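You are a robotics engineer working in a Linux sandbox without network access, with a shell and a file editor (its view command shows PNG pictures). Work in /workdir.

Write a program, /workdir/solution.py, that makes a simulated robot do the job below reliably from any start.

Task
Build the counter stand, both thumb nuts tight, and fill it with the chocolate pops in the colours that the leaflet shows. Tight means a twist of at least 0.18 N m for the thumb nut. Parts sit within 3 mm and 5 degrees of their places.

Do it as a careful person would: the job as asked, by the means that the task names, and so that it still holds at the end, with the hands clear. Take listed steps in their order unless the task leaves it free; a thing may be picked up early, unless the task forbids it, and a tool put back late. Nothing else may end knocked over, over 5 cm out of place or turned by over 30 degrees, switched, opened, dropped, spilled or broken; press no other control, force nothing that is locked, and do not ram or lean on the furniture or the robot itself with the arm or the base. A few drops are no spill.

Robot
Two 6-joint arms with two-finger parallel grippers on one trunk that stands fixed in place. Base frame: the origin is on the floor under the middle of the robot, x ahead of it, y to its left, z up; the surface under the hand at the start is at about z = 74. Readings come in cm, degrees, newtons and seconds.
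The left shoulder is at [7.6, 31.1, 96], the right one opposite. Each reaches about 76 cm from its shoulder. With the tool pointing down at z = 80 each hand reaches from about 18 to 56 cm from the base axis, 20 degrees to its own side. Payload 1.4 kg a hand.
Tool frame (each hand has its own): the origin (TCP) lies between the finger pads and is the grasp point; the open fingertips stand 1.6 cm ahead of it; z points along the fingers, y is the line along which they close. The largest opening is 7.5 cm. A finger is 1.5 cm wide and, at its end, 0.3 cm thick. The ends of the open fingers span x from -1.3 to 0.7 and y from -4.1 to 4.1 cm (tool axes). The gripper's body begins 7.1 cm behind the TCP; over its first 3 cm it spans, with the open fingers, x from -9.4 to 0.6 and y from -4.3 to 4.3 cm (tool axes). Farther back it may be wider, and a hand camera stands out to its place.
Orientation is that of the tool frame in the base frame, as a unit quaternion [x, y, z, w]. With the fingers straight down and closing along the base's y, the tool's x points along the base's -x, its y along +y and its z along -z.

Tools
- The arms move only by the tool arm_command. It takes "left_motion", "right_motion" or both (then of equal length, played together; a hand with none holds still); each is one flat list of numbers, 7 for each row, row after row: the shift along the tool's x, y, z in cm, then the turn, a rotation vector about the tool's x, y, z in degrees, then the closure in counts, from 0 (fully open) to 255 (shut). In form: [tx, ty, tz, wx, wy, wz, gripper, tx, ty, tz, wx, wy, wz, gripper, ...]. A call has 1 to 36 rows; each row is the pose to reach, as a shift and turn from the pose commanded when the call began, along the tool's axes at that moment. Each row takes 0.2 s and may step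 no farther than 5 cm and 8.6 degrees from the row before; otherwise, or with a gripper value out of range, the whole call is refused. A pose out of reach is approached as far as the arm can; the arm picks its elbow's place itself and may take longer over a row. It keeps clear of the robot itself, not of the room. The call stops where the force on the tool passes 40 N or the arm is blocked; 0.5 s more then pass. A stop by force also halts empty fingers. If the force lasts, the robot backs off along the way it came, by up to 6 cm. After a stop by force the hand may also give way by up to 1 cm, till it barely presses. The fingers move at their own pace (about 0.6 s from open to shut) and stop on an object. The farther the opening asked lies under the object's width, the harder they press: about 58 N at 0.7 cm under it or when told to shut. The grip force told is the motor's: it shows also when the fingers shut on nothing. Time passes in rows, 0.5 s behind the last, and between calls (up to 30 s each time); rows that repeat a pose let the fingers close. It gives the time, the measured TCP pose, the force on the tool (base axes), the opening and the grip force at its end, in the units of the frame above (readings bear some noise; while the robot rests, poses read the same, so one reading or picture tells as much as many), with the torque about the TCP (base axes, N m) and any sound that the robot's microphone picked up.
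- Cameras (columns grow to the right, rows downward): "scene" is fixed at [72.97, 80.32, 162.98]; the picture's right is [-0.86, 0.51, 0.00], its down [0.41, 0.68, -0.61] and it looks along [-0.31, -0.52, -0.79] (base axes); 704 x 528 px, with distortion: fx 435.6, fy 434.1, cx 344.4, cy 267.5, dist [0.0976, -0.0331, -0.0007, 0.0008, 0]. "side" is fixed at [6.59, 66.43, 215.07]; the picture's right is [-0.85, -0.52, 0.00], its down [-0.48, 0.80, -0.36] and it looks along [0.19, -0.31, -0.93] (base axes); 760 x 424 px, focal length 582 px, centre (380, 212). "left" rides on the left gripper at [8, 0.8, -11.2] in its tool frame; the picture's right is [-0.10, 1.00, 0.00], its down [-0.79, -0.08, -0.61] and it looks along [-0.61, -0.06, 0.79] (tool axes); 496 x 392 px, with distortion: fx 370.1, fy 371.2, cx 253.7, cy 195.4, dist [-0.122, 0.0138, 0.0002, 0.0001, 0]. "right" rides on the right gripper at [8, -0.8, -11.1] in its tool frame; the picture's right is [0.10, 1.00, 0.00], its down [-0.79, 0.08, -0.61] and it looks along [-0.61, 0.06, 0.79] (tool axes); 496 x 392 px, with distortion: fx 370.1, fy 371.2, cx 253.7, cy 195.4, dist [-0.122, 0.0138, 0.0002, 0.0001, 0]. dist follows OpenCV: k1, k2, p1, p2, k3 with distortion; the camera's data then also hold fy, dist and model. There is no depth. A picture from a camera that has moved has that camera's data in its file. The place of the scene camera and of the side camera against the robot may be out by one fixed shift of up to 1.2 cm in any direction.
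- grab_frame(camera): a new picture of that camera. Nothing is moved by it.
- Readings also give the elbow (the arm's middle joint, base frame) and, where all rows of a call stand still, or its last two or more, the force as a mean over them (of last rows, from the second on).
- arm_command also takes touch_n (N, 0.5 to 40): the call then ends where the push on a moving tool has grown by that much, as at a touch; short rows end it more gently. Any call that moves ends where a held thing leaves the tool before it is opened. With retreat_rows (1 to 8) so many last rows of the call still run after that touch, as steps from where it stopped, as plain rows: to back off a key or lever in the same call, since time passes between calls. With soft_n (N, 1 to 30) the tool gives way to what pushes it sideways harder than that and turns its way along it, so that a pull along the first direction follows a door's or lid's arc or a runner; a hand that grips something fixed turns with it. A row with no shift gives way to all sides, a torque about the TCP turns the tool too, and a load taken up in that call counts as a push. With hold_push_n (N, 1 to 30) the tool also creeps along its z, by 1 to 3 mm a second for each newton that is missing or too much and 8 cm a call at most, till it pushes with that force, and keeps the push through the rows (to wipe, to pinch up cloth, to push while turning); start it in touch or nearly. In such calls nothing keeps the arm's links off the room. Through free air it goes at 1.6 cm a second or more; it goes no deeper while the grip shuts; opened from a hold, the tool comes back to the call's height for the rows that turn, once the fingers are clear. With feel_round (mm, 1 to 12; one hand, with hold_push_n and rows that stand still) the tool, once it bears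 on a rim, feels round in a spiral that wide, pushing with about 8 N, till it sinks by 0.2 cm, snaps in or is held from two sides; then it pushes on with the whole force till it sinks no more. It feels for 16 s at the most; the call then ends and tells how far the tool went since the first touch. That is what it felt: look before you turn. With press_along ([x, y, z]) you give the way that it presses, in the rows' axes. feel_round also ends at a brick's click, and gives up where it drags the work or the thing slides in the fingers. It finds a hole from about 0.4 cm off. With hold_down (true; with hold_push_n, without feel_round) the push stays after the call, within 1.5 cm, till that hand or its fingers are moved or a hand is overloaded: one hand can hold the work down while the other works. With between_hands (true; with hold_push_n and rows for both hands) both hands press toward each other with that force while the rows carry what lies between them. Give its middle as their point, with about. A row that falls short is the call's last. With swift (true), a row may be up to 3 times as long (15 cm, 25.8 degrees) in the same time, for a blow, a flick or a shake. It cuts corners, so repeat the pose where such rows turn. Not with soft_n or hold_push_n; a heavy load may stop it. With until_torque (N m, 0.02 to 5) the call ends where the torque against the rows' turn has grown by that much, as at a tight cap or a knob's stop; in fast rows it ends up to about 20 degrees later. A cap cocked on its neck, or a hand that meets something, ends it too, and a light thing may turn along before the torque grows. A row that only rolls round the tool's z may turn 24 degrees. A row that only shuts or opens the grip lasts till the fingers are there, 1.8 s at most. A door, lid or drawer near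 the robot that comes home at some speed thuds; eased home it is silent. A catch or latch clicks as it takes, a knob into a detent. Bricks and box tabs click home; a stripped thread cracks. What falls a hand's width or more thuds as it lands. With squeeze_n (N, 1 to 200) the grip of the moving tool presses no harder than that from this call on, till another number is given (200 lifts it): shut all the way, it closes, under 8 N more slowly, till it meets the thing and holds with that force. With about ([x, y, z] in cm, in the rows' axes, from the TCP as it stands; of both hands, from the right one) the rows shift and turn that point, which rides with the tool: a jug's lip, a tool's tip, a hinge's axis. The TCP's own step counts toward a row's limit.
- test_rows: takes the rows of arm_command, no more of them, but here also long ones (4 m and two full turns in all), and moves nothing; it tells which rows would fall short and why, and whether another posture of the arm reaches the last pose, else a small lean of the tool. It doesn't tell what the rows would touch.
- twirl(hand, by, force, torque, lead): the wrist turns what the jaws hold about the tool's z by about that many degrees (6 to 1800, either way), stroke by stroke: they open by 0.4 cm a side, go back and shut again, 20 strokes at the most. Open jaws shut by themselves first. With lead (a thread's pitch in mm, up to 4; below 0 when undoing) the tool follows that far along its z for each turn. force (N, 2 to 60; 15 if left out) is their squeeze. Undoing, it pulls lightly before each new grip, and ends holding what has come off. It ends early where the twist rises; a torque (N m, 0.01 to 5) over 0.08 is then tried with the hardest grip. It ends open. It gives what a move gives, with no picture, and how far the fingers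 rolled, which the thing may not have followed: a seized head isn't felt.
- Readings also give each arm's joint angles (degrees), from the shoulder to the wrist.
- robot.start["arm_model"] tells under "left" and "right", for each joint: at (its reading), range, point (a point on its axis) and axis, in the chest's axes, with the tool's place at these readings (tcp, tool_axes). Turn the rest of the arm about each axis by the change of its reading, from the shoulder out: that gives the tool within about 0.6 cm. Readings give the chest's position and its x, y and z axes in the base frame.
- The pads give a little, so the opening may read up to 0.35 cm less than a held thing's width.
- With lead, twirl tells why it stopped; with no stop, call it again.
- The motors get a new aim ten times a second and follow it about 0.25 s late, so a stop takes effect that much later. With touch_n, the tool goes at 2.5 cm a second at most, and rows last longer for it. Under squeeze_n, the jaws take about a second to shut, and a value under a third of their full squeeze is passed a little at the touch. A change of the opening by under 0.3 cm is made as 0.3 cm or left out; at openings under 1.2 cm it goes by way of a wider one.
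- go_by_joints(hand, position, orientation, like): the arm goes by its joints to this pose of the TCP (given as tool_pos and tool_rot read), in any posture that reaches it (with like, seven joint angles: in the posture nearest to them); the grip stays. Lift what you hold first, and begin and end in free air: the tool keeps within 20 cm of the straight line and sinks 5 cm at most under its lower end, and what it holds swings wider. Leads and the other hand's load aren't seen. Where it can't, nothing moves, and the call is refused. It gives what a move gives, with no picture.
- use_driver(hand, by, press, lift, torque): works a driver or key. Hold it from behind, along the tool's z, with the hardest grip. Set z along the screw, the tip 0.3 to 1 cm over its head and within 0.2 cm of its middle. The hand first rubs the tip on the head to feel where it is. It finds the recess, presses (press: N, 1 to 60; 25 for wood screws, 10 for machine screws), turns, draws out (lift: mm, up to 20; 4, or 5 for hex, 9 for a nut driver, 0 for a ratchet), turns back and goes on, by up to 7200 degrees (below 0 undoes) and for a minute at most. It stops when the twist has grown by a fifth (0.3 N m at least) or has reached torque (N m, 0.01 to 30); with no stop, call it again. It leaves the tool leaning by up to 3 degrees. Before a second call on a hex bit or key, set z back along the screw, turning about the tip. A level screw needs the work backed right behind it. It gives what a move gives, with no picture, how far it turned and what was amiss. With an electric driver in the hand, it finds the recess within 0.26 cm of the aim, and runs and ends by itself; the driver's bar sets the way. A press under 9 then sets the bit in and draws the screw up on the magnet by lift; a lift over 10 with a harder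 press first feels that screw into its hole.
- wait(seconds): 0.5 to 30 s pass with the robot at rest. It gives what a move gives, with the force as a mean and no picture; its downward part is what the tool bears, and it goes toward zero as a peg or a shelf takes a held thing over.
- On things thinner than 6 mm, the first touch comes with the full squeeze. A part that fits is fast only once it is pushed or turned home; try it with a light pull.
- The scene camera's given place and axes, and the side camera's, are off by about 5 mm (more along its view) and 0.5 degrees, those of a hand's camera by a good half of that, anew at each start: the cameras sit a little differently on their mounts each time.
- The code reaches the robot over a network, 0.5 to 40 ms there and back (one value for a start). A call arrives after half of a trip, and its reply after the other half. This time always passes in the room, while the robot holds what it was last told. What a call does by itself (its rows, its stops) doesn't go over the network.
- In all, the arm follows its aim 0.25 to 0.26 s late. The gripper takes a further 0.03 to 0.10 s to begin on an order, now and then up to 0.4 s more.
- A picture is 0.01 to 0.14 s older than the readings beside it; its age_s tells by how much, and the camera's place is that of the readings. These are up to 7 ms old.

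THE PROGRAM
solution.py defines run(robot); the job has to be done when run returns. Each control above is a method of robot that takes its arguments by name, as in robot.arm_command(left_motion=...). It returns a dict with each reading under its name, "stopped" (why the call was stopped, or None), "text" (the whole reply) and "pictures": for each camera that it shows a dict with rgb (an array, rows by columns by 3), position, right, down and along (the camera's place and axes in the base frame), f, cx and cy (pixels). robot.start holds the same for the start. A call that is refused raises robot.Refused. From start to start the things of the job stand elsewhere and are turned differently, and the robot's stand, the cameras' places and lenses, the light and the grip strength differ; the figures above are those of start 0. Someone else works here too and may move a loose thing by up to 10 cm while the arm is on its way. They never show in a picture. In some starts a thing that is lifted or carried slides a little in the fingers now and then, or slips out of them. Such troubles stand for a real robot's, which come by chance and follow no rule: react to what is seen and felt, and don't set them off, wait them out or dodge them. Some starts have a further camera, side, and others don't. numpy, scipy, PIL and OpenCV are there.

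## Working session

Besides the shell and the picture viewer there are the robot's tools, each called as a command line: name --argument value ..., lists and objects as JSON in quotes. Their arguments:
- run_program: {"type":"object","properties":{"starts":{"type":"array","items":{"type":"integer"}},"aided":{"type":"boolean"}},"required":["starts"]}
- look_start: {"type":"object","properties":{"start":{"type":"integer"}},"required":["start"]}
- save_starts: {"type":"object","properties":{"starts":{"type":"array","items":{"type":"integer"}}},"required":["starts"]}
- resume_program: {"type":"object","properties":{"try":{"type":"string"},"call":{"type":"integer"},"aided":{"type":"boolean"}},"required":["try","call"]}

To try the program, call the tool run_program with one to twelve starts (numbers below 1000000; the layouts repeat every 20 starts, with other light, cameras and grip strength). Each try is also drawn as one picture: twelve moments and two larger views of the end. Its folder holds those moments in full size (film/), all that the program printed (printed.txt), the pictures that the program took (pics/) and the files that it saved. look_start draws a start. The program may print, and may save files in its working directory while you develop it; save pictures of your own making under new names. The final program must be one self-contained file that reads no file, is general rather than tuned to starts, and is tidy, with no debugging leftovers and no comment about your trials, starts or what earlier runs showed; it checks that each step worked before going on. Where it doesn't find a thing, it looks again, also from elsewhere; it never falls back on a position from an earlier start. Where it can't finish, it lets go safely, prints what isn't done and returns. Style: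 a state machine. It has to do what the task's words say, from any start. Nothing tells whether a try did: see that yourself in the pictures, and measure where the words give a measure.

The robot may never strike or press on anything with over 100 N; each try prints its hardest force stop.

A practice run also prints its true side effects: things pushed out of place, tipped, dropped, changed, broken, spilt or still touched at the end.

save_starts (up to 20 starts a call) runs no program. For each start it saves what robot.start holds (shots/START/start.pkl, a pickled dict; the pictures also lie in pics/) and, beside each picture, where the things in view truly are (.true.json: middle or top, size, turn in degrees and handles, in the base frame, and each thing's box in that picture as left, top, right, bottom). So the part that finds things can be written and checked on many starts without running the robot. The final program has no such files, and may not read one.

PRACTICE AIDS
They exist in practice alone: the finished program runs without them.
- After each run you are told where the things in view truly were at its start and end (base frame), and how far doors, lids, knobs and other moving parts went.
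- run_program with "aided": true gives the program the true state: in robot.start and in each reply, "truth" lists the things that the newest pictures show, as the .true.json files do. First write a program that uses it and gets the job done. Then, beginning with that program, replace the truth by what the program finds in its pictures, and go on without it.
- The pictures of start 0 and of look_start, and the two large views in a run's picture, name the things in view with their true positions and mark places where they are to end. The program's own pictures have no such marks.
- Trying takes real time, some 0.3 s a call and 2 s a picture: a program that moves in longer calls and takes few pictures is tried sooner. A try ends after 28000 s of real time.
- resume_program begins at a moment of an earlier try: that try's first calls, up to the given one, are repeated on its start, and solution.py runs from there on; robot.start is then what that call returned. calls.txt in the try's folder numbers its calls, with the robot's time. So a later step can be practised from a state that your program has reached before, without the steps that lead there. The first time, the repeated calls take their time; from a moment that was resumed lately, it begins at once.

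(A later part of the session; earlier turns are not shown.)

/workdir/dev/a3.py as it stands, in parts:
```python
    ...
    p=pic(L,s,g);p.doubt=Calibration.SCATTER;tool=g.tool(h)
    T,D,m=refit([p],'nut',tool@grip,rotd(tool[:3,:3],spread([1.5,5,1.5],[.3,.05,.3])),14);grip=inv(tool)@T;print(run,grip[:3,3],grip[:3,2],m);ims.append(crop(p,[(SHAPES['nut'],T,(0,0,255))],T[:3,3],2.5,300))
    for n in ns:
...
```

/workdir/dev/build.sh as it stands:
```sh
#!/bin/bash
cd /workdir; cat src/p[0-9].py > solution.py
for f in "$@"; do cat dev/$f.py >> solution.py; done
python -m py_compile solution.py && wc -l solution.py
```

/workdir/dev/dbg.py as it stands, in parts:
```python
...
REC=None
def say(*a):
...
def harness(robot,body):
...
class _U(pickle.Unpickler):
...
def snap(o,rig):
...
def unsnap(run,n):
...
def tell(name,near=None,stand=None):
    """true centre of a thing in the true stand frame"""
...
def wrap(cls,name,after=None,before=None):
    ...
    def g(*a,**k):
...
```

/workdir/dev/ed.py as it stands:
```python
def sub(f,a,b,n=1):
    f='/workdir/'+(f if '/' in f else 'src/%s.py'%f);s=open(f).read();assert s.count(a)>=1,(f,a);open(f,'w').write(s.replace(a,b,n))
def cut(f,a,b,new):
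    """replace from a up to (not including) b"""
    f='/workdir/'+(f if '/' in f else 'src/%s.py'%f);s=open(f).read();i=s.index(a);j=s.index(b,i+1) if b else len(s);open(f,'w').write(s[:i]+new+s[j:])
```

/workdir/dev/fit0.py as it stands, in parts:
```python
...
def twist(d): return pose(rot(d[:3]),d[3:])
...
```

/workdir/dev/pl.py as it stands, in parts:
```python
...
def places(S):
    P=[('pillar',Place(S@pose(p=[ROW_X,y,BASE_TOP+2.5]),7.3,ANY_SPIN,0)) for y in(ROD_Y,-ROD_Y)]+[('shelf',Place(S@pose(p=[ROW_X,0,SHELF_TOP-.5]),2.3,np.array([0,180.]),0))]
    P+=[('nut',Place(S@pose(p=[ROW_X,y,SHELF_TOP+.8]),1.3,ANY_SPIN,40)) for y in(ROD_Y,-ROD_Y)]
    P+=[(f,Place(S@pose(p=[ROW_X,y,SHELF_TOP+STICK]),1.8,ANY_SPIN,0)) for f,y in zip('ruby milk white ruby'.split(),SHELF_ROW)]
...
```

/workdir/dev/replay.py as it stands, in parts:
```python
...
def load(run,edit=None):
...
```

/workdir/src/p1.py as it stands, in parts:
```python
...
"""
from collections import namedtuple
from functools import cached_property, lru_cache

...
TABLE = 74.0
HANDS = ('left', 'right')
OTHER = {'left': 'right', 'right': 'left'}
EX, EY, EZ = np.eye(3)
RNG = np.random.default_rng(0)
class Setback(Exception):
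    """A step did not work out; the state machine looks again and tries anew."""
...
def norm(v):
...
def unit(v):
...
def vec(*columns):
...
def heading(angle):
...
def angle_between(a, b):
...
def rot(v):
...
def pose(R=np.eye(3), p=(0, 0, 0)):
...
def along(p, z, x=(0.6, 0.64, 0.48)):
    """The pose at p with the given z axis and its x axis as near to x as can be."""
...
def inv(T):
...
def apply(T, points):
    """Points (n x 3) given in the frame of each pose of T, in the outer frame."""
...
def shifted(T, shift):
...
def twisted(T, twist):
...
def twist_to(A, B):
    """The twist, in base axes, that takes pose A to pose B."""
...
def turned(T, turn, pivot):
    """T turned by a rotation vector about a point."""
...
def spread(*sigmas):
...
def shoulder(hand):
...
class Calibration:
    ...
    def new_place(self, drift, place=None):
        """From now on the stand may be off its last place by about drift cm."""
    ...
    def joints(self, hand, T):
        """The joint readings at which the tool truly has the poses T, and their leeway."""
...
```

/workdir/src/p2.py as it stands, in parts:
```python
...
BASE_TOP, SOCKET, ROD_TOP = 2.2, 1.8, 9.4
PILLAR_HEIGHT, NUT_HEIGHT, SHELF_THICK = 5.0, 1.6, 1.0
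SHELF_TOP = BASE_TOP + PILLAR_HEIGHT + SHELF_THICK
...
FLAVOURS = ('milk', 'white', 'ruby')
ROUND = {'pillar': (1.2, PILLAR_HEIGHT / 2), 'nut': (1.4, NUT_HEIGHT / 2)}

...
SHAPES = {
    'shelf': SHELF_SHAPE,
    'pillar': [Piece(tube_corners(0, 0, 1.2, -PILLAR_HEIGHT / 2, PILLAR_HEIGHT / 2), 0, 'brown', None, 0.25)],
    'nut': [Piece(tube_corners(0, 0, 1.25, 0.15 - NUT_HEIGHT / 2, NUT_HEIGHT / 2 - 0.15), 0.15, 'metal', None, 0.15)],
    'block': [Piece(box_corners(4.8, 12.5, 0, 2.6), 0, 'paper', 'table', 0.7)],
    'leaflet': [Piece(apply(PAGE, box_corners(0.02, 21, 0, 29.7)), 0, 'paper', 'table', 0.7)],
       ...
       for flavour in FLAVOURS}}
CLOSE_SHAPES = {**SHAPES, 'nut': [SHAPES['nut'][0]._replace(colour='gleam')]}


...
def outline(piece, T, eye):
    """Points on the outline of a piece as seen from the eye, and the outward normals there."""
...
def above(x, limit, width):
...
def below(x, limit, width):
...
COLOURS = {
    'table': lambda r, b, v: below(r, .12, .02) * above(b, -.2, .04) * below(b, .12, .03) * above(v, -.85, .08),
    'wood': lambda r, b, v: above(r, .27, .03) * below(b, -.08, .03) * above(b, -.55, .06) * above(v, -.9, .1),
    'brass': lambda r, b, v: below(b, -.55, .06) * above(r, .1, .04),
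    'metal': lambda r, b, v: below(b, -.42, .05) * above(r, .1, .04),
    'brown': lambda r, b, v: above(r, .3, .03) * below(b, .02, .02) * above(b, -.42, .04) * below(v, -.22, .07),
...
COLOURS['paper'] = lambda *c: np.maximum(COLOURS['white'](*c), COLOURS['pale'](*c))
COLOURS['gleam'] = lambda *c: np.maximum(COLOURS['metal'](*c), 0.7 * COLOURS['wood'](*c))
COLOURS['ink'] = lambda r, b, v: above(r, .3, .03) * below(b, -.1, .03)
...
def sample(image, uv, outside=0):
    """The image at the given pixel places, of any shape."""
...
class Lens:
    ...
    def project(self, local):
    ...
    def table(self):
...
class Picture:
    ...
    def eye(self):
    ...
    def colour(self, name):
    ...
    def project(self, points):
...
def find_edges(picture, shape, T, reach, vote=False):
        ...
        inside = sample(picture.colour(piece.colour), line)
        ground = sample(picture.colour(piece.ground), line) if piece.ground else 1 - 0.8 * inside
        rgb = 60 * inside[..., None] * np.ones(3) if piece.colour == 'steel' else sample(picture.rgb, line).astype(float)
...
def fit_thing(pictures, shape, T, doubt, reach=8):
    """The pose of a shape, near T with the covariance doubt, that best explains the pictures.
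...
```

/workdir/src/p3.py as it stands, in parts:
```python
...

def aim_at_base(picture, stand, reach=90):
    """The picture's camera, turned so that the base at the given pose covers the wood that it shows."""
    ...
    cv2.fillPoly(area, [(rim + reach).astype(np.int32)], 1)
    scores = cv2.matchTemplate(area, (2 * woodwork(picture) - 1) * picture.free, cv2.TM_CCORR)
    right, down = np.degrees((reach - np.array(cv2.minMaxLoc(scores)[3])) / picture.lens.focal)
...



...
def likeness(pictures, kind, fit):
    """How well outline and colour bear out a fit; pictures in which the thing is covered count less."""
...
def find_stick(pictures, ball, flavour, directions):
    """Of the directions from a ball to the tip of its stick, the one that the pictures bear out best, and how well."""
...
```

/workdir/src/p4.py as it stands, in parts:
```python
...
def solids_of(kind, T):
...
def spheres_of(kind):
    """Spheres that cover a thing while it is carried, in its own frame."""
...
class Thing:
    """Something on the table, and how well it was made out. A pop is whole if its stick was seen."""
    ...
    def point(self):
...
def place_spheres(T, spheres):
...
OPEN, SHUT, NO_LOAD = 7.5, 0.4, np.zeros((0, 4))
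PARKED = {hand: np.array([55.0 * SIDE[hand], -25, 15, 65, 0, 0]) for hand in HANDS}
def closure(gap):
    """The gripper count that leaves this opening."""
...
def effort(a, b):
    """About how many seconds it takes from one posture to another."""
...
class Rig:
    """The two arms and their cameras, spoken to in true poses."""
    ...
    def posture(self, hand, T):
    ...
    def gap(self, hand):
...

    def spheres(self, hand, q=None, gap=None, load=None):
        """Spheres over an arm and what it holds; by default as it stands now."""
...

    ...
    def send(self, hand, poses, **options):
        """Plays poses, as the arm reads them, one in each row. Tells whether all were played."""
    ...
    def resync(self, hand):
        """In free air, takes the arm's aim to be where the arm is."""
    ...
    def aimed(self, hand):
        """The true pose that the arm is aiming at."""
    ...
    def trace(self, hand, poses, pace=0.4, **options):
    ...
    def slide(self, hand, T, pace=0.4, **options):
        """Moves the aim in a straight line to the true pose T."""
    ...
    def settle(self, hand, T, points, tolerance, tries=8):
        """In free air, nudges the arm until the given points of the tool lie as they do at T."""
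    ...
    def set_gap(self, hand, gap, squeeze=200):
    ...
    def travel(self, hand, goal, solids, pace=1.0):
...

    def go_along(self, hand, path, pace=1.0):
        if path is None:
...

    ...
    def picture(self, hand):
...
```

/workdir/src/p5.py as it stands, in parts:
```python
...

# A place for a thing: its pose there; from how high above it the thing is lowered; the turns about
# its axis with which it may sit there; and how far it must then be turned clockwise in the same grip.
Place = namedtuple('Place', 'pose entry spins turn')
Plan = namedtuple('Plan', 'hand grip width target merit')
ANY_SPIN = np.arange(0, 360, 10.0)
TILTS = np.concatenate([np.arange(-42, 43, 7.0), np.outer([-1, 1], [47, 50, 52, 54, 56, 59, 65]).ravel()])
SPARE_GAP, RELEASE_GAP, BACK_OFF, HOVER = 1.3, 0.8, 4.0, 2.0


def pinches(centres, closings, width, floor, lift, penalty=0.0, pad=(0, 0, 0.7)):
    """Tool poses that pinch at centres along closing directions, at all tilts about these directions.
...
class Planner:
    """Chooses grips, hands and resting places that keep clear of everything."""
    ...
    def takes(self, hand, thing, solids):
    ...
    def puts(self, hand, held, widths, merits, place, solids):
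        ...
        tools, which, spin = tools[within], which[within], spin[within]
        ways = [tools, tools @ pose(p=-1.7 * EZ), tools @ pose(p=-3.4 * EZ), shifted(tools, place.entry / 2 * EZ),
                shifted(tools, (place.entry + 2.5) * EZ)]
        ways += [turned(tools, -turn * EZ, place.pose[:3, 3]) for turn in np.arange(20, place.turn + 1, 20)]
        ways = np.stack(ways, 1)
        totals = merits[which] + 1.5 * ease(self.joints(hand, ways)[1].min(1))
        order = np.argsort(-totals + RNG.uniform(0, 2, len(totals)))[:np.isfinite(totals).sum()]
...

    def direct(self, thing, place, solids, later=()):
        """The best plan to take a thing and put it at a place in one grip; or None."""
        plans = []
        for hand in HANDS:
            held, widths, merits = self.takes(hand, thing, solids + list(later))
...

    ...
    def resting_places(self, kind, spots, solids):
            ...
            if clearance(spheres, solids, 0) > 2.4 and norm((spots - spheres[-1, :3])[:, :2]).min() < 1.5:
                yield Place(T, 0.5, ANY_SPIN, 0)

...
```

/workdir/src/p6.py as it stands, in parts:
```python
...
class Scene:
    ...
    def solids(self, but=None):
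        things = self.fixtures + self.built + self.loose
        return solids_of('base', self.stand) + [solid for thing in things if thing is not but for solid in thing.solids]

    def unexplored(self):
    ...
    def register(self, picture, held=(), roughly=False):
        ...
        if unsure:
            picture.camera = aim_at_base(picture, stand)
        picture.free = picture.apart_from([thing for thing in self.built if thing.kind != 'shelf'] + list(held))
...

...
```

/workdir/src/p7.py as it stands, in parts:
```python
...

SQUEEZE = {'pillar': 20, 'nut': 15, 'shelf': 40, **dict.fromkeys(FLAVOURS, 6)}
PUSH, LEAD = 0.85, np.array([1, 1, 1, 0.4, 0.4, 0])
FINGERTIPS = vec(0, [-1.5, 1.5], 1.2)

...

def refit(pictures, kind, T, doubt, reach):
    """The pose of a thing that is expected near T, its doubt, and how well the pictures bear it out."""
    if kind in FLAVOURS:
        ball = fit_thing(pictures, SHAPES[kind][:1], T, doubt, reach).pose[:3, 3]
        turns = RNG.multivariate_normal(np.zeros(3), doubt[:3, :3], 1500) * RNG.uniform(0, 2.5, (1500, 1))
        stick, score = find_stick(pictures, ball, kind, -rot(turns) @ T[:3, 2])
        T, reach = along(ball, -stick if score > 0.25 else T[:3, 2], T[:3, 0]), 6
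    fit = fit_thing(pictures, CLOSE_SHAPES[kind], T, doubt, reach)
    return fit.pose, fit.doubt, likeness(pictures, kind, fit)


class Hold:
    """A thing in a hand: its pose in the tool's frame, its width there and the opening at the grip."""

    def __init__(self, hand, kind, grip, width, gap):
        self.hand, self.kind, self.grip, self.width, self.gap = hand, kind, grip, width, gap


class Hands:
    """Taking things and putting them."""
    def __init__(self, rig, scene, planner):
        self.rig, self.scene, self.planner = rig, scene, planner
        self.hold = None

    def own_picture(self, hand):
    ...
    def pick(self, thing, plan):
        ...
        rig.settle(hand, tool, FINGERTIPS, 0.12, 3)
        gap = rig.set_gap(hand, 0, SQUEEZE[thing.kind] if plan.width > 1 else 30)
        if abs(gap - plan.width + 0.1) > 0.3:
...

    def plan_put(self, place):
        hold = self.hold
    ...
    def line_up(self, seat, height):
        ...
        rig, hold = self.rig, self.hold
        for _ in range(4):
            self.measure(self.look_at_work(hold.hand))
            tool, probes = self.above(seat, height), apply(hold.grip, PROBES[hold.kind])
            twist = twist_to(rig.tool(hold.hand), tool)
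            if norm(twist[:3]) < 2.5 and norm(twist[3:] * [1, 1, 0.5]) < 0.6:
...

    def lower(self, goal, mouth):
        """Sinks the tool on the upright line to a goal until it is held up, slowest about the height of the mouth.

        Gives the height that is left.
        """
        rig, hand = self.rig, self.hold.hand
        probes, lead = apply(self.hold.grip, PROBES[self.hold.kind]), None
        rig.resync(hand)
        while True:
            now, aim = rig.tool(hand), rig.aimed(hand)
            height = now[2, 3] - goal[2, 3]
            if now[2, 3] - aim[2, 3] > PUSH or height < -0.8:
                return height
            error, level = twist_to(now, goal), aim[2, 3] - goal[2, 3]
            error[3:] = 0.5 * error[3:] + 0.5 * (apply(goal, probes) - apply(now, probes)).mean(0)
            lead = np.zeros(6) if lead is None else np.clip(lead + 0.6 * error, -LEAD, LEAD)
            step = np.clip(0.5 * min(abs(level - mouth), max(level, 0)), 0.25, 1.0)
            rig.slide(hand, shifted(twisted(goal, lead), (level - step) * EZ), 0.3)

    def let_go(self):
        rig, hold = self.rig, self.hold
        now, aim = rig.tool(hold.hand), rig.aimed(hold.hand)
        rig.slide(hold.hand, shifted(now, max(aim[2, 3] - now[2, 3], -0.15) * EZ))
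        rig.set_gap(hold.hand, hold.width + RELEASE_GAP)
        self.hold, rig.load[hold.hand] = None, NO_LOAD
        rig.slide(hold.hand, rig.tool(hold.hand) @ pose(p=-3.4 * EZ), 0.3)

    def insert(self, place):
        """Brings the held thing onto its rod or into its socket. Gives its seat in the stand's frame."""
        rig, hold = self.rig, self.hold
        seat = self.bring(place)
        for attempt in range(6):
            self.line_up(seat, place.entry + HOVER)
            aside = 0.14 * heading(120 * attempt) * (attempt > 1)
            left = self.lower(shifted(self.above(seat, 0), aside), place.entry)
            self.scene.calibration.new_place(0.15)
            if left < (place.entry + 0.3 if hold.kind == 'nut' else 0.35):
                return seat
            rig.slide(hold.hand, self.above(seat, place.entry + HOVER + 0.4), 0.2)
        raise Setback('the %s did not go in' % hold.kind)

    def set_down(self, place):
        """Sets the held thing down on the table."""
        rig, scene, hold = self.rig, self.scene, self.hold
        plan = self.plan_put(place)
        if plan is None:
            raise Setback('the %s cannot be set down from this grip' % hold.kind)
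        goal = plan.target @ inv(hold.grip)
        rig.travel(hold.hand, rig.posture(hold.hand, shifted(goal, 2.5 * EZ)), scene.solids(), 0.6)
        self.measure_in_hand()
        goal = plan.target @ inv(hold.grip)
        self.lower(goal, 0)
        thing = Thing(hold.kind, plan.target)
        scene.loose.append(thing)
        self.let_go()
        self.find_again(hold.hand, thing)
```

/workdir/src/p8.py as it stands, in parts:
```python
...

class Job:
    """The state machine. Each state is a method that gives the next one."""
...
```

```bash
cd /workdir/dev; cat > e1.py <<'E'
from ed import *
sub('p2',"""CLOSE_SHAPES = {**SHAPES, 'nut': [SHAPES['nut'][0]._replace(colour='gleam')]}
""","")
sub('p7','CLOSE_SHAPES','SHAPES')
sub('p2',"""np.maximum(COLOURS['metal'](*c), 0.7 * COLOURS['wood'](*c))""","""above(r, .22, .03) * below(b, -.05, .03)""")
sub('p2',"COLOURS['gleam'] = lambda *c:","COLOURS['gleam'] = lambda r, b, v:")
sub('p2',"""        ground = sample(picture.colour(piece.ground), line) if""","""        if piece.colour == 'metal':
            face = normals @ T[:3, 2] * np.sign((picture.eye - T[:3, 3]) @ T[:3, 2]) > 0.15
            inside[face] = sample(picture.colour('gleam'), line)[face]
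        ground = sample(picture.colour(piece.ground), line) if""")
E
python e1.py; sed -i 's/\[1.5,5,1.5\]/[1.5,3,1.5]/g' a3.py; python a3.py
```

```text
013_start100 [ 0.23 -0.    1.11] [-0.57 -0.03 -0.82] 0.6145319119095802
True [ 4.29 11.97 13.1 ] 9.5 0.58 [ 4.24 12.08 13.02] 9.7 0.75 (array([ 4.21, 12.03, 13.  ]), 9) [1.27 0.74 1.46 0.09 0.2  0.08]
True [ 3.97 12.09 12.43] 8.4 0.59 [ 3.91 12.29 12.36] 8.4 0.65 (array([ 3.92, 12.33, 12.3 ]), 7) [1.19 0.74 1.46 0.08 0.2  0.08]
013_start101 [ 0.35 -0.01  1.09] [-0.22  0.   -0.98] 0.840537920142665
True [ 4.04 12.74 13.37] 2.4 0.85 [ 3.92 12.79 13.4 ] 1.5 0.50 (array([ 3.97, 12.71, 13.4 ]), 0) [1.24 1.76 1.42 0.15 0.04 0.15]
True [ 4.21 12.51 11.88] 4.7 0.71 [ 4.16 12.53 11.87] 3.8 0.52 (array([ 4.16, 12.5 , 11.9 ]), 3) [1.29 1.8  1.43 0.16 0.04 0.14]
013_start103 [ 0.29 -0.01  1.15] [-0.65  0.   -0.76] 0.628864715496699
True [ 3.97 11.81 12.93] 1.0 0.55 [ 3.98 11.78 12.87] 1.1 0.64 (array([ 4.1 , 11.67, 12.8 ]), 1) [0.99 0.63 1.48 0.09 0.19 0.08]
True [ 4.44 12.42 12.23] 15.7 0.60 [ 4.23 12.19 12.24] 15.5 0.58 (array([ 4.29, 11.98, 12.2 ]), 12) [0.97 0.78 1.43 0.09 0.2  0.06]
```

```bash
cd /workdir/dev; cat > e1.py <<'E'
from ed import *
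# ---- p3: aim at all the wood of the stand
cut('p3','def aim_at_base','    scores = cv2.matchTemplate','''def aim_at_stand(picture, shape, stand, reach=90):
    """The picture's camera, turned so that the stand at the given pose covers the wood that it shows."""
    area = np.zeros(np.add(picture.free.shape, 2 * reach), np.float32)
    for piece in shape:
        if piece.colour == 'wood':
            cv2.fillPoly(area, [(picture.project(outline(piece, stand, picture.eye)[0]) + reach).astype(np.int32)], 1)
''')
sub('p6','aim_at_base(picture, stand)','aim_at_stand(picture, self.stand_shape, stand)')
# ---- p4
sub('p4','''    def spheres(self, hand, q=None''','''    def twist(self, hand):
        """The torque on the tool about the upright."""
        return self.reply[hand + '_moment'][2]

    def spheres(self, hand, q=None''')
sub('p4','''    def go_along(self''','''    def park(self, hand, solids):
        if effort(self.q(hand), PARKED[hand]) > 0.2:
            self.travel(hand, PARKED[hand], solids)

    def go_along(self''')
# ---- p5
open('/workdir/src/p5.py','a').write('''
    def stroke(self, centre, solids):
        """The hand and the tool poses, STROKE_STEP apart, of a long clockwise stroke about a seated nut."""
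        tools = pinches(centre + 0.1 * EZ, EY[None], NUT_WIDTH, centre[2] - NUT_HEIGHT / 2 + 0.3, 0.55, pad=(-0.2, 0, 0.9))[0]
        arcs = turned(tools[:, None], vec(0, 0, -np.arange(0, 720, STROKE_STEP)), centre)
        best = (0, None, None)
        for hand in HANDS:
            q, margin = self.joints(hand, arcs)
            free = (margin > 5) & (self.joints(hand, arcs @ pose(p=-BACK_OFF * EZ))[1] > 1)
            free[free] = self.rig.room(hand, q[free], solids, NUT_WIDTH + SPARE_GAP, NO_LOAD) > 0.2
            for arc, runs in zip(arcs, (ndimage.label(row)[0] for row in free)):
                run = arc[runs == 1 + np.bincount(runs, minlength=2)[1:].argmax()]
                merit = min(len(run) * STROKE_STEP, 220) * (1 - angle_between(arc[0, :3, 2], -EZ) / 120)
                best = max(best, (merit, hand, run), key=lambda option: option[0])
        if best[0] < 20:
            raise Setback('no hand has room to turn the nut')
        return best[1:]
''')
sub('p5','SPARE_GAP, RELEASE_GAP, BACK_OFF, HOVER = 1.3, 0.8, 4.0, 2.0','SPARE_GAP, RELEASE_GAP, BACK_OFF, HOVER = 1.3, 0.8, 4.0, 2.0\nSTROKE_STEP = 5.0')
sub('p2','PILLAR_HEIGHT, NUT_HEIGHT, SHELF_THICK = 5.0, 1.6, 1.0','PILLAR_HEIGHT, NUT_HEIGHT, NUT_WIDTH, SHELF_THICK = 5.0, 1.6, 2.8, 1.0')
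sub('p2',"'nut': (1.4, NUT_HEIGHT / 2)}","'nut': (NUT_WIDTH / 2, NUT_HEIGHT / 2)}")
sub('p5','''# A place for a thing: its pose there; from how high above it the thing is lowered; the turns about
# its axis with which it may sit there; and how far it must then be turned clockwise in the same grip.
Place = namedtuple('Place', 'pose entry spins turn')''','''# A place for a thing: its pose there, from how high above it the thing is lowered, and the turns
# about its axis with which it may sit there.
Place = namedtuple('Place', 'pose entry spins')''')
sub('p5','''        ways = [tools, tools @ pose(p=-1.7 * EZ), tools @ pose(p=-3.4 * EZ), shifted(tools, place.entry / 2 * EZ),
                shifted(tools, (place.entry + 2.5) * EZ)]
        ways += [turned(tools, -turn * EZ, place.pose[:3, 3]) for turn in np.arange(20, place.turn + 1, 20)]
        ways = np.stack(ways, 1)
''','''        ways = np.stack([tools, tools @ pose(p=-1.7 * EZ), tools @ pose(p=-3.4 * EZ),
                         shifted(tools, place.entry / 2 * EZ), shifted(tools, (place.entry + 2.5) * EZ)], 1)
''')
sub('p5','Place(T, 0.5, ANY_SPIN, 0)','Place(T, 0.5, ANY_SPIN)')
sub('dev/pl.py',',ANY_SPIN,0)',',ANY_SPIN)',9);sub('dev/pl.py',',ANY_SPIN,40)',',ANY_SPIN)',9);sub('dev/pl.py','180.]),0)','180.]))')
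# ---- p7
sub('p7',"""SQUEEZE = {'pillar': 20, 'nut': 15, 'shelf': 40, **dict.fromkeys(FLAVOURS, 6)}
PUSH, LEAD = 0.85, np.array([1, 1, 1, 0.4, 0.4, 0])
""","""SQUEEZE = {'pillar': 25, 'nut': 25, 'shelf': 40, 'stick': 30, **dict.fromkeys(FLAVOURS, 5)}
LEAD = np.array([1, 1, 1, 0.4, 0.4, 0])
LEAD_IN, THREAD, TIGHT = 0.7, 2000, 0.32
""")
cut('p7','def refit(','class Hands:','''def refit(pictures, kind, T, doubt, reach):
    """The pose of a thing that is expected near T, and how well the pictures bear it out."""
    if kind in FLAVOURS:
        ball = fit_thing(pictures, SHAPES[kind][:1], T, doubt, reach).pose[:3, 3]
        turns = RNG.multivariate_normal(np.zeros(3), doubt[:3, :3], 1500) * RNG.uniform(0, 2.5, (1500, 1))
        stick, score = find_stick(pictures, ball, kind, -rot(turns) @ T[:3, 2])
        T, reach = along(ball, -stick if score > 0.25 else T[:3, 2], T[:3, 0]), 6
    fit = fit_thing(pictures, SHAPES[kind], T, doubt, reach)
    return fit.pose, likeness(pictures, kind, fit)


class Hold:
    """A thing in a hand: its pose in the tool's frame, its width there, the opening, and where it came from."""

    def __init__(self, hand, kind, grip, width, gap, origin):
        self.hand, self.kind, self.grip, self.width, self.gap, self.origin = hand, kind, grip, width, gap, origin


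''')
cut('p7',"        gap = rig.set_gap(hand, 0, SQUEEZE",'    def plan_put','''        gap = rig.set_gap(hand, 0, SQUEEZE[thing.kind if plan.width > 1 else 'stick'])
        if abs(gap - plan.width + 0.1) > 0.3:
            raise Setback('the fingers did not close on the %s' % thing.kind)
        grip = inv(rig.tool(hand)) @ thing.pose
        grip[1, 3] = plan.grip[1, 3]
        self.hold = Hold(hand, thing.kind, grip, plan.width, gap, thing.pose)
        scene.loose.remove(thing)
        rig.load[hand] = place_spheres(grip, spheres_of(thing.kind))
        self.withdraw(hand, 3)
        self.measure_in_hand()

    def withdraw(self, hand, least=0):
        """Draws a hand out from among the things until there is room round it; straight up if it holds one."""
        rig, tool = self.rig, self.rig.tool(hand)
        ways = EZ[None] if len(rig.load[hand]) else unit([-tool[:3, 2], EZ - tool[:3, 2], EZ])
        lengths = np.arange(0, 11, 0.5)
        poses = shifted(tool, ways[:, None] * lengths[:, None])
        q, margin = rig.calibration.joints(hand, poses)
        room = np.minimum(rig.room(hand, q, self.scene.solids()), 1) + 0.05 * np.minimum(margin, 0)
        way = room[:, :10].mean(1).argmax()
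        end = np.argmax(np.where(lengths < least, -np.inf, room[way] - 0.03 * lengths))
        if end:
            rig.slide(hand, poses[way, end], 0.25)

    def holding(self):
        """Whether the thing is still in the hand; forgets it if not."""
        hold = self.hold
        if hold and abs(self.rig.gap(hold.hand) - hold.gap) > min(0.45, hold.gap / 2):
            self.hold, self.rig.load[hold.hand] = None, NO_LOAD
        return self.hold is not None

    def check_hold(self):
        kind = self.hold.kind
        if not self.holding():
            raise Setback('the %s left the hand' % kind)

    def measure_in_hand(self):
        self.measure([self.own_picture(self.hold.hand)])

    def measure(self, pictures):
        """Sees how the thing sits in the hand, and looks farther afield if it seems to have slid."""
        self.check_hold()
        rig, hold = self.rig, self.hold
        tool, best = rig.tool(hold.hand), (None, 0)
        axes = np.kron(np.eye(2), tool[:3, :3])
        doubt = axes @ spread([4, 6, 4] if hold.kind in FLAVOURS else [1.5, 3, 1.5], [0.3, 0.12, 0.3]) @ axes.T
        for scale in (1, 2.2):
            if best[1] < 0.45:
                seen, merit = refit(pictures, hold.kind, tool @ hold.grip, scale ** 2 * doubt, 14 * scale)
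                best = (seen, merit) if merit > 1.2 * best[1] else best
        if best[1] < 0.2:
            raise Setback('the %s is not seen in the hand' % hold.kind)
        hold.grip = inv(tool) @ best[0]
        rig.load[hold.hand] = place_spheres(hold.grip, spheres_of(hold.kind))

''')
cut('p7','    def lower(self','    def let_go','''    def lower(self, goal, mouth):
        """Sinks the tool on the upright line to a goal, slowest about the height of the mouth.

        Ends there or where the tool is held up, and gives the height that is left.
        """
        rig, hand = self.rig, self.hold.hand
        probes, lead, trail = apply(self.hold.grip, PROBES[self.hold.kind]), np.zeros(6), []
        rig.resync(hand)
        while True:
            self.check_hold()
            now = rig.tool(hand)
            height, level = now[2, 3] - goal[2, 3], rig.aimed(hand)[2, 3] - goal[2, 3]
            trail.append((level, height))
            earlier = [then for aim, then in trail if level + 0.7 < aim < trail[0][0] - 0.6]
            if height < -0.15 or height - level > 1.5 or earlier and earlier[-1] - height < 0.2:
                return height
            error = twist_to(now, goal)
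            error[3:] = 0.5 * error[3:] + 0.5 * (apply(goal, probes) - apply(now, probes)).mean(0)
            lead = np.clip(lead + 0.6 * error * (len(trail) > 1), -LEAD, LEAD)
            step = np.clip(0.5 * min(abs(level - mouth), max(level, 0)), 0.25, 1.0)
            rig.slide(hand, shifted(twisted(goal, lead), (level - step) * EZ), 0.3)

    def feel_round(self):
        """Lets the tool seek the hole under the held thing. Gives how far it sank."""
        rig, hand = self.rig, self.hold.hand
        before = rig.tool(hand)
        rig.slide(hand, before)
        rig.send(hand, np.array([rig.aim[hand]] * 3), hold_push_n=6, feel_round=4,
                 press_along=(-EZ @ rig.aim[hand][:3, :3]).tolist())
        rig.resync(hand)
        self.check_hold()
        return before[2, 3] - rig.tool(hand)[2, 3]

''')
cut('p7','    def insert(self',None,'''    def insert(self, place):
        """Brings the held thing onto its rod or into its socket. Gives its seat in the stand's frame."""
        rig, hold = self.rig, self.hold
        seat, depth = self.bring(place), LEAD_IN * (hold.kind == 'nut')
        for attempt in range(5):
            self.line_up(seat, place.entry + HOVER)
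            goal = shifted(self.above(seat, 0), 0.15 * heading(120 * attempt) * (attempt > 1))
            left = self.lower(goal, place.entry)
            if hold.kind == 'nut' or hold.kind not in FLAVOURS and left > 0.3:
                left -= self.feel_round()
            self.scene.calibration.new_place(0.15)
            if left < depth + (0.22 if depth else 0.4):
                return shifted(seat, depth * EZ)
            rig.slide(hold.hand, shifted(rig.tool(hold.hand), (place.entry + HOVER + 0.4 - left) * EZ), 0.2)
        raise Setback('the %s did not go in' % hold.kind)

    def set_down(self, place):
        """Sets the held thing down on the table."""
        rig, scene, hold = self.rig, self.scene, self.hold
        plan = self.plan_put(place)
        if plan is None:
            raise Setback('the %s cannot be set down from this grip' % hold.kind)
        rig.travel(hold.hand, rig.posture(hold.hand, shifted(plan.target @ inv(hold.grip), 2.5 * EZ)), scene.solids(), 0.6)
        self.measure_in_hand()
        self.lower(plan.target @ inv(hold.grip), 0)
        thing = Thing(hold.kind, plan.target)
        scene.loose.append(thing)
        self.let_go()
        self.find_again(hold.hand, thing)

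    def nut_height(self, hand, slot):
        """How high the hand's camera sees a nut above its seat."""
        scene, nut = self.scene, self.scene.mounted[slot]
        scene.calibration.new_place(0.1)
        picture = scene.look(hand)
        seen, merit = refit([picture], 'nut', scene.stand @ nut.pose, spread([1] * 3, [0.06, 0.06, 0.25]), 14)
        if merit < 0.2:
            raise Setback('the nut is not seen on its rod')
        nut.pose = pose(p=[slot.x, slot.y, seen[2, 3] - TABLE])
        return nut.point[2] - slot.z

    def wind(self, hand, arc, part):
        """One stroke on a nut, in parts of so many degrees. Tells whether the nut came tight."""
        rig, poses = self.rig, int(part / STROKE_STEP)
        rig.settle(hand, arc[0], FINGERTIPS, 0.12, 2)
        if abs(rig.set_gap(hand, 0, SQUEEZE['nut']) - NUT_WIDTH) > 0.3:
            raise Setback('the fingers did not close on the nut')
        rig.resync(hand)
        for first in range(1, len(arc), poses):
            rig.trace(hand, shifted(arc[first:first + poses], -0.3 * EZ), 0.7, until_torque=TIGHT)
            if rig.gap(hand) < NUT_WIDTH - 0.35:
                raise Setback('the fingers slid off the nut')
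            if rig.twist(hand) > TIGHT:
                return True
        return False

    def screw(self, slot):
        """Runs a nut down its rod, stroke by stroke, until it is tight."""
        rig, scene = self.rig, self.scene
        hand, arc = self.planner.stroke(apply(scene.stand, slot[1:4]), scene.solids(but=slot))
        arc, span = inv(scene.stand) @ arc, (len(arc) - 1) * STROKE_STEP
        rig.park(OTHER[hand], scene.solids())
        rig.set_gap(hand, NUT_WIDTH + SPARE_GAP)
        rig.travel(hand, rig.posture(hand, scene.stand @ arc[0] @ pose(p=-BACK_OFF * EZ)), scene.solids(), 0.8)
        self.nut_height(hand, slot)
        rig.resync(hand)
        rig.slide(hand, scene.stand @ arc[0], 0.3)
        for _ in range(int(1.7 * THREAD / span) + 1):
            self.wound[slot] += span
            tight = self.wind(hand, scene.stand @ arc, 20 if self.wound[slot] > 0.75 * THREAD else 120)
            rig.set_gap(hand, NUT_WIDTH + SPARE_GAP)
            if tight:
                break
            rig.resync(hand)
            rig.trace(hand, scene.stand @ arc[-2::-1], 1.0)
            self.nut_height(hand, slot)
        rig.resync(hand)
        rig.slide(hand, rig.tool(hand) @ pose(p=-3.4 * EZ), 0.3)
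        if not tight or self.nut_height(hand, slot) > 0.35:
            raise Setback('the nut did not come tight on the shelf')

    def free(self):
        """After a setback: opens fingers that have caught something by chance, and draws both hands back."""
        rig = self.rig
        for hand in HANDS:
            rig.resync(hand)
            if not (self.holding() and self.hold.hand == hand):
                if rig.grip[hand] == closure(0):
                    rig.set_gap(hand, rig.gap(hand) + RELEASE_GAP)
            self.withdraw(hand)
''')
sub('p7',"        self.hold = None\n","        self.hold, self.wound = None, Counter()\n")
sub('p1',"from collections import namedtuple","from collections import Counter, namedtuple")
sub('p6','''        things = self.fixtures + self.built + self.loose
        return solids_of('base', self.stand) + [solid for thing in things if thing is not but for solid in thing.solids]
''','''        """All that stands in the way, but for one loose thing or the thing in one slot."""
        things = self.fixtures + [thing for slot, thing in zip(self.mounted, self.built) if slot != but] + self.loose
        return solids_of('base', self.stand) + [solid for thing in things if thing is not but for solid in thing.solids]
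''')
# ---- p8
cut('p8','class Job:',None,'''PATIENCE = 6


class Job:
    """The state machine. Each state is a method that gives the next one; a setback leads to recover."""

    def __init__(self, robot):
        self.rig = Rig(robot)
        self.scene, self.planner = Scene(self.rig), Planner(self.rig)
        self.hands = Hands(self.rig, self.scene, self.planner)
        self.slots, self.done, self.endangered, self.setbacks = [], set(), [], Counter()
        self.slot, self.thing, self.plan, self.resting = None, None, None, None

    def run(self, state):
        while state:
            try:
                state = state()
            except (Setback, self.rig.robot.Refused) as trouble:
                print('%s: %s' % (state.__name__, trouble))
                self.setbacks[self.slot] += 1
                state = self.recover if self.setbacks[self.slot] < PATIENCE + 4 else self.finish

    def place(self, slot):
        spins = np.array([0, 180.0]) if slot.kind == 'shelf' else ANY_SPIN
        return Place(self.scene.stand @ pose(p=slot[1:4]), slot.entry, spins)

    def finished_stand(self):
        return [solid for slot in self.slots for solid in solids_of(slot.kind, self.place(slot).pose)]

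    def seen_at(self, slot, seat, pictures):
        """The thing that the pictures show at a slot, in the stand's frame, and whether it sits there well."""
        stand = self.scene.stand
        seen, merit = refit(pictures, slot.kind, stand @ seat, spread([2] * 3, [0.3] * 3), 10)
        thing = Thing(slot.kind, inv(stand) @ seen, merit)
        miss = (apply(thing.pose, PROBES[slot.kind]) - apply(seat, PROBES[slot.kind])) * [0.7, 0.7, 1]
        return thing, merit > 0.15 and norm(miss).max() < 0.5 and angle_between(thing.pose[:3, 2], EZ) < 9

    def confirm(self, slot, seat, pictures):
        """Makes sure that a thing sits at its slot, with closer looks where the pictures leave doubt."""
        scene = self.scene
        scene.mounted[slot] = Thing(slot.kind, seat)
        for looks in range(3):
            thing, well = self.seen_at(slot, seat, pictures[-2:])
            if well:
                return
            points = place_spheres(scene.stand @ seat, spheres_of(slot.kind))[:, :3]
            pictures = pictures + [scene.close_look(points, 20, scene.solids(slot), earlier=pictures)]
        del scene.mounted[slot]
        self.done.discard(slot)
        raise Setback('the %s does not sit in its place' % slot.kind)

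    # ---- the states

    def start(self):
        for hand in HANDS:
            self.scene.measure_fingers(hand)
        self.scene.find_stand()
        for hand in HANDS:
            self.scene.calibrate(hand)
        return self.survey

    def survey(self):
        scene = self.scene
        scene.sweep(scene.cells())
        scene.take_stock()
        if not self.slots:
            pops = [Slot(flavour, *at, SOCKET) for flavour, at in zip(scene.read_leaflet(), SOCKETS)]
            far = {slot: min(norm(self.place(slot).pose[:3, 3] - shoulder(hand)) for hand in HANDS) for slot in pops}
            self.slots = FRAME + sorted(pops, key=lambda slot: (-slot.x * scene.stand[0, 0], -far[slot]))
        fixed = solids_of('base', scene.stand) + [s for thing in scene.fixtures for s in thing.solids] + self.finished_stand()
        self.endangered = [thing for thing in scene.loose if thing.kind in FLAVOURS + ('nut',)
                           and not self.planner.can_take(thing, fixed)]
        return self.choose

    def choose(self):
        scene, planner = self.scene, self.planner
        waiting = [slot for slot in self.slots if slot not in self.done and (slot in FRAME or self.setbacks[slot] < PATIENCE)]
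        if not waiting or self.setbacks[waiting[0]] >= PATIENCE:
            return self.check
        self.slot = slot = waiting[0]
        if slot in scene.mounted:
            return self.screw
        for thing in self.endangered:
            if thing in scene.loose and self.plan_relay(thing, [s for s in self.slots if s.kind == thing.kind][-1]):
                return self.pick
        things = [thing for thing in scene.loose if thing.kind == slot.kind]
        if not things:
            raise Setback('no %s was found' % slot.kind)
        plans = [(planner.direct(thing, self.place(slot), scene.solids(thing)), thing) for thing in things]
        if any(plan for plan, _ in plans):
            self.plan, self.thing = max((pair for pair in plans if pair[0]), key=lambda pair: pair[0].merit)
            self.resting = None
            return self.pick
        if any(self.plan_relay(thing, slot) for thing in things):
            return self.pick
        raise Setback('no %s can be taken' % slot.kind)

    def plan_relay(self, thing, slot):
        solids = self.scene.solids(thing)
        holds = {hand: self.planner.takes(hand, thing, solids) for hand in HANDS}
        self.plan = self.planner.relay(holds, thing.kind, self.place(slot), self.scene.spots, solids, self.finished_stand())
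        if self.plan:
            self.thing, self.resting = thing, Place(self.plan.target, 0.5, ANY_SPIN)
        return self.plan

    def pick(self):
        self.hands.pick(self.thing, self.plan)
        return self.set_down if self.resting else self.put

    def set_down(self):
        self.hands.set_down(self.resting)
        return self.choose

    def put(self):
        hands, slot, hand = self.hands, self.slot, self.hands.hold.hand
        if hands.plan_put(self.place(slot)) is None:
            return self.put_aside
        seat = hands.insert(self.place(slot))
        hands.let_go()
        self.scene.mounted[slot] = Thing(slot.kind, seat)
        hands.wound[slot] = 0
        self.confirm(slot, seat, hands.look_at_work(hand))
        if slot.kind != 'nut':
            self.done.add(slot)
        return self.choose

    def put_aside(self):
        """Chooses where to set the held thing down, so as to take it anew."""
        scene, hold = self.scene, self.hands.hold
        holds = {hold.hand: (hold.grip[None], np.array([hold.width]), np.zeros(1))}
        plan = self.planner.relay(holds, hold.kind, self.place(self.slot), scene.spots, scene.solids(), self.finished_stand())
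        self.resting = Place(plan.target, 0.5, ANY_SPIN) if plan else Place(hold.origin, 0.5, np.zeros(1))
        return self.set_down

    def screw(self):
        self.hands.screw(self.slot)
        self.done.add(self.slot)
        return self.choose

    def recover(self):
        """Draws back, finds the stand again, and goes on with what is held or looks over the table anew."""
        scene, hands = self.scene, self.hands
        hands.free()
        if not self.slots and len(scene.calibration.sights) < 12:
            return self.start
        idle = [hand for hand in HANDS if not len(self.rig.load[hand])]
        for hand in idle:
            self.rig.set_gap(hand, SHUT)
        scene.calibration.new_place(4)
        scene.find_stand(idle)
        if hands.hold:
            return self.put_aside if self.resting or self.setbacks[self.slot] % 2 == 0 else self.put
        if self.slot in scene.mounted and self.slot not in self.done:
            self.confirm(self.slot, scene.mounted[self.slot].pose, [])
            if self.slot.kind != 'nut':
                self.done.add(self.slot)
            return self.choose
        scene.pictures = []
        return self.survey

    def check(self):
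        """Looks over the finished stand."""
        scene, pictures = self.scene, []
        shown = [slot for slot in self.slots if slot in self.done and slot.kind != 'pillar']
        for hand in HANDS:
            self.rig.set_gap(hand, SHUT)
        for _ in range(2 * bool(shown)):
            points = apply(scene.stand, [slot[1:4] for slot in shown])
            pictures.append(scene.close_look(points + 2 * EZ, 28, [], earlier=pictures))
        for self.slot in shown:
            self.confirm(self.slot, scene.mounted[self.slot].pose, pictures)
        return self.finish

    def finish(self):
        """Lets go, takes the arms away and tells what is not done."""
        hands = self.hands
        for step in (hands.free, hands.give_up, *[partial(self.rig.park, hand, self.scene.unexplored()) for hand in HANDS]):
            try:
                step()
            except (Setback, self.rig.robot.Refused) as trouble:
                print('finish: %s' % trouble)
        left = ['%s at y = %+.0f cm' % (slot.kind, slot.y) for slot in self.slots if slot not in self.done]
        print('Not done: ' + (', '.join(left) or 'the whole job') if left or not self.slots else 'The stand is built and filled.')


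def run(robot):
    job = Job(robot)
    job.run(job.start)
''')
open('/workdir/src/p7.py','a').write('''
    def give_up(self):
        """Lowers a thing that is still held onto whatever is under it, and lets it go."""
        if self.holding():
            tool = self.rig.tool(self.hold.hand)
            self.lower(shifted(tool, (TABLE - tool[2, 3]) * EZ), 0)
            self.let_go()
''')
sub('p1','from functools import cached_property, lru_cache','from functools import cached_property, lru_cache, partial')
sub('p5','''        plans = []
        for tried, rest in enumerate(self.resting_places(kind, spots, solids)):''','''        plans = []
        for tried, rest in enumerate(self.resting_places(kind, spots, solids) if kind != 'shelf' else []):''')
sub('p8','''        for looks in range(3):
            thing, well = self.seen_at(slot, seat, pictures[-2:])
            if well:
                return
''','''        for _ in range(4):
            if pictures and self.seen_at(slot, seat, pictures[-2:])[1]:
                return
''')
E
python e1.py; cat > x9.py <<'E'
def _state(name):
    def before(j):
        say('STATE',name,j.slot and (j.slot.kind,j.slot.x,float(j.slot.y)));snap(j,j.rig)
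        if name=='pick': say('PLAN',j.thing.kind,j.thing.point,j.plan.hand,float(j.plan.merit),'relay' if j.resting else '','w',j.plan.width,'tilt %.0f'%angle_between((j.thing.pose@inv(j.plan.grip))[:3,2],-EZ),'%.0f'%angle_between((j.plan.target@inv(j.plan.grip))[:3,2],-EZ))
    def after(r,m,j):
        if name=='survey': say('STOCK',[(t.kind,t.point.round(1).tolist(),round(float(t.merit),2)) for t in j.scene.loose],len(j.scene.spots),[t.kind for t in j.endangered],''.join(s.kind[0] for s in j.slots))
    wrap(Job,name,after,before);getattr(Job,name).__name__=name
for _n in 'survey pick set_down put put_aside screw recover check finish'.split(): _state(_n)
wrap(Job,'seen_at',lambda r,m,j,slot,seat,P:say('SEEN',slot.kind,r[0].point-seat[:3,3],'tilt %.1f'%angle_between(r[0].pose[:3,2],EZ),float(r[0].merit),bool(r[1]),'TRUE',tell(slot.kind,r[0].point-2.95*EZ*(slot.kind in FLAVOURS))))
def _true(H):
    T=inv(H.scene.stand)@H.rig.tool(H.hold.hand)@H.hold.grip;c=apply(T,-2.95*EZ*(H.hold.kind in FLAVOURS));return c,'%.1f'%angle_between(T[:3,2],EZ),'TRUE',tell(H.hold.kind,c)
wrap(Hands,'measure',lambda r,m,H,P:say(' MEAS',*_true(H)))
wrap(Hands,'lower',lambda r,m,H,goal,mouth,*a:say('LOWER',H.hold.kind,float(r),'mouth',float(mouth),twist_to(H.rig.tool(H.hold.hand),goal),*_true(H)))
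wrap(Hands,'feel_round',lambda r,m,H:say('FEEL',float(r),[l for l in H.rig.reply['text'].splitlines() if not l.startswith(('left','right','chest','clock'))],*_true(H)))
wrap(Hands,'nut_height',lambda r,m,H,h,slot:say(' NUT',float(r),'wound',H.wound[slot],tell('nut',np.array(slot[1:4]))))
wrap(Hands,'wind',lambda r,m,H,h,arc,part:say(' WIND',r,h,(len(arc)-1)*STROKE_STEP,part,'tilt %.0f'%angle_between(arc[0,:3,2],-EZ)))
wrap(Rig,'trace',lambda r,m,g,h,P,*a,**k:'until_torque' in k and say('  turn',twist_to(g.tool(h),P[-1]),'F',np.array(g.reply[h+'_wrist_force']).round(0),'Mz',g.twist(h),'gap',g.gap(h),g.reply[h+'_gripper_force']))
_print=print
def print(*a,**k):
    _print(*a,**k)
    if 'file' not in k: say('PRINT',*a)
RESUME=None
def body(robot):
    if RESUME: j=unsnap(*RESUME[:2]);j.rig.reply=robot.start;j.run(getattr(j,RESUME[2]))
    else: j=Job(robot);j.run(j.start)
def run(robot): harness(robot,body)
E
cat > x11.py <<'E'
def tr():
    for r in REC.log[::-1]:
        T=r[2].get('truth')
        if T: return [(t['name'][-4:],t['centre'],t['yaw'],t['tilt']) for t in T if t['name']=='stand base' or 'nut' in t['name'] and t['centre'][2]>76]
def body(robot):
    j=unsnap('013_start101',258);REC.n=335;g=j.rig;H=j.hands;sc=j.scene;h='left';g.reply=robot.start;g.resync(h);g.resync('right');pivot=apply(sc.stand,FRAME[3][1:4]);tool=g.tool(h)
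    H.wound=Counter();j.setbacks=Counter();j.done=set(FRAME[:4]);H.hold=None;g.load[h]=NO_LOAD
    for s in FRAME[:4]: sc.mounted[s]=sc.mounted.get(s) or Thing(s.kind,pose(p=s[1:4]))
    g.set_gap(h,4.1);tool=shifted(tool,-.3*EZ);g.settle(h,tool,FINGERTIPS,.1,3);g.set_gap(h,0,50);g.resync(h)
    for a in range(0,25,2):
        g.trace(h,turned(tool,-a*EZ,pivot)[None],.5,until_torque=2);say(tr())
    g.set_gap(h,4.1);g.resync(h);g.slide(h,g.tool(h)@pose(p=-3.4*EZ));sc.calibration.new_place(1)
    j.slot=FRAME[3];j.run(j.recover)
E
./build.sh dbg x9 x11
```

```text
2304 solution.py
```

resume_program --try "015_start101" --call 335 --aided true

```text
start 101: the program ran to its end; ended at 904 s after 201 calls; force stops 0; side effects: none; picture: runs/016_start101/film.png
truly, at the start (base frame, cm): stand base middle [48.9, 12.3, 78.7], turned -87.0 degrees; stand shelf middle [34.6, 11.4, 76.6], turned -92.0 degrees; wooden pillar middle [63.1, 26.2, 76.5], turned 59.0 degrees; wooden pillar middle [43.1, -32.2, 76.5], turned 123.0 degrees; milk chocolate pop middle [31.3, 43.5, 74.9], turned -176.0 degrees; white chocolate pop middle [56.8, -11.0, 74.9], turned 146.0 degrees; ruby chocolate pop middle [33.7, -29.8, 74.9], turned -129.0 degrees; milk chocolate pop middle [58.7, 54.9, 74.9], turned -31.0 degrees; white chocolate pop middle [34.9, 31.8, 74.9], turned -109.0 degrees; ruby chocolate pop middle [35.8, -12.4, 74.9], turned 76.0 degrees; milk chocolate pop middle [61.1, 35.0, 74.9], turned -80.0 degrees; white chocolate pop middle [63.3, 13.1, 74.9], turned -41.0 degrees; ruby chocolate pop middle [63.3, -1.4, 74.9], turned -70.0 degrees; thumb nut middle [41.1, 54.9, 74.8], turned -143.0 degrees; thumb nut middle [45.4, -9.3, 74.8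], turned 123.0 degrees; drying block middle [46.5, 42.5, 75.3], turned -90.0 degrees
truly, at the end (base frame, cm): stand base middle [48.2, 12.0, 78.7], turned -91.0 degrees; stand shelf middle [52.4, 11.9, 82.6], turned 89.0 degrees; wooden pillar middle [52.7, 24.4, 78.7], turned 24.0 degrees; wooden pillar middle [52.2, -0.6, 78.7], turned 89.0 degrees; milk chocolate pop middle [31.3, 43.5, 74.9], turned -176.0 degrees; white chocolate pop middle [56.8, -11.0, 74.9], turned 146.0 degrees; ruby chocolate pop middle [33.7, -29.8, 74.9], turned -129.0 degrees; milk chocolate pop middle [58.7, 54.9, 74.9], turned -31.0 degrees; white chocolate pop middle [34.9, 31.8, 74.9], turned -109.0 degrees; ruby chocolate pop middle [35.8, -12.4, 74.9], turned 76.0 degrees; milk chocolate pop middle [61.1, 35.0, 74.9], turned -80.0 degrees; white chocolate pop middle [63.3, 13.1, 74.9], turned -41.0 degrees; ruby chocolate pop middle [63.3, -1.4, 74.9], turned -70.0 degrees; thumb nut middle [52.6, 24.4, 83.0], turned 57.0 degrees; thumb nut middle [53.6, 0.5, 83.0], turned 170.0 degrees; drying block middle [46.5, -22.5, 75.3], turned -90.0 degrees
put: no place to look from
recover: no place to look from
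recover: no place to look from
recover: no place to look from
recover: no place to look from
recover: no place to look from
recover: no place to look from
recover: no place to look from
recover: no place to look from
recover: no place to look from
finish: no free way for the right arm
Not done: nut at y = -12 cm, ruby at y = +8 cm, milk at y = +3 cm, white at y = -3 cm, ruby at y = -8 cm, milk at y = +11 cm, white at y = +5 cm, ruby at y = +0 cm, milk at y = -5 cm, white at y = -11 cm
```

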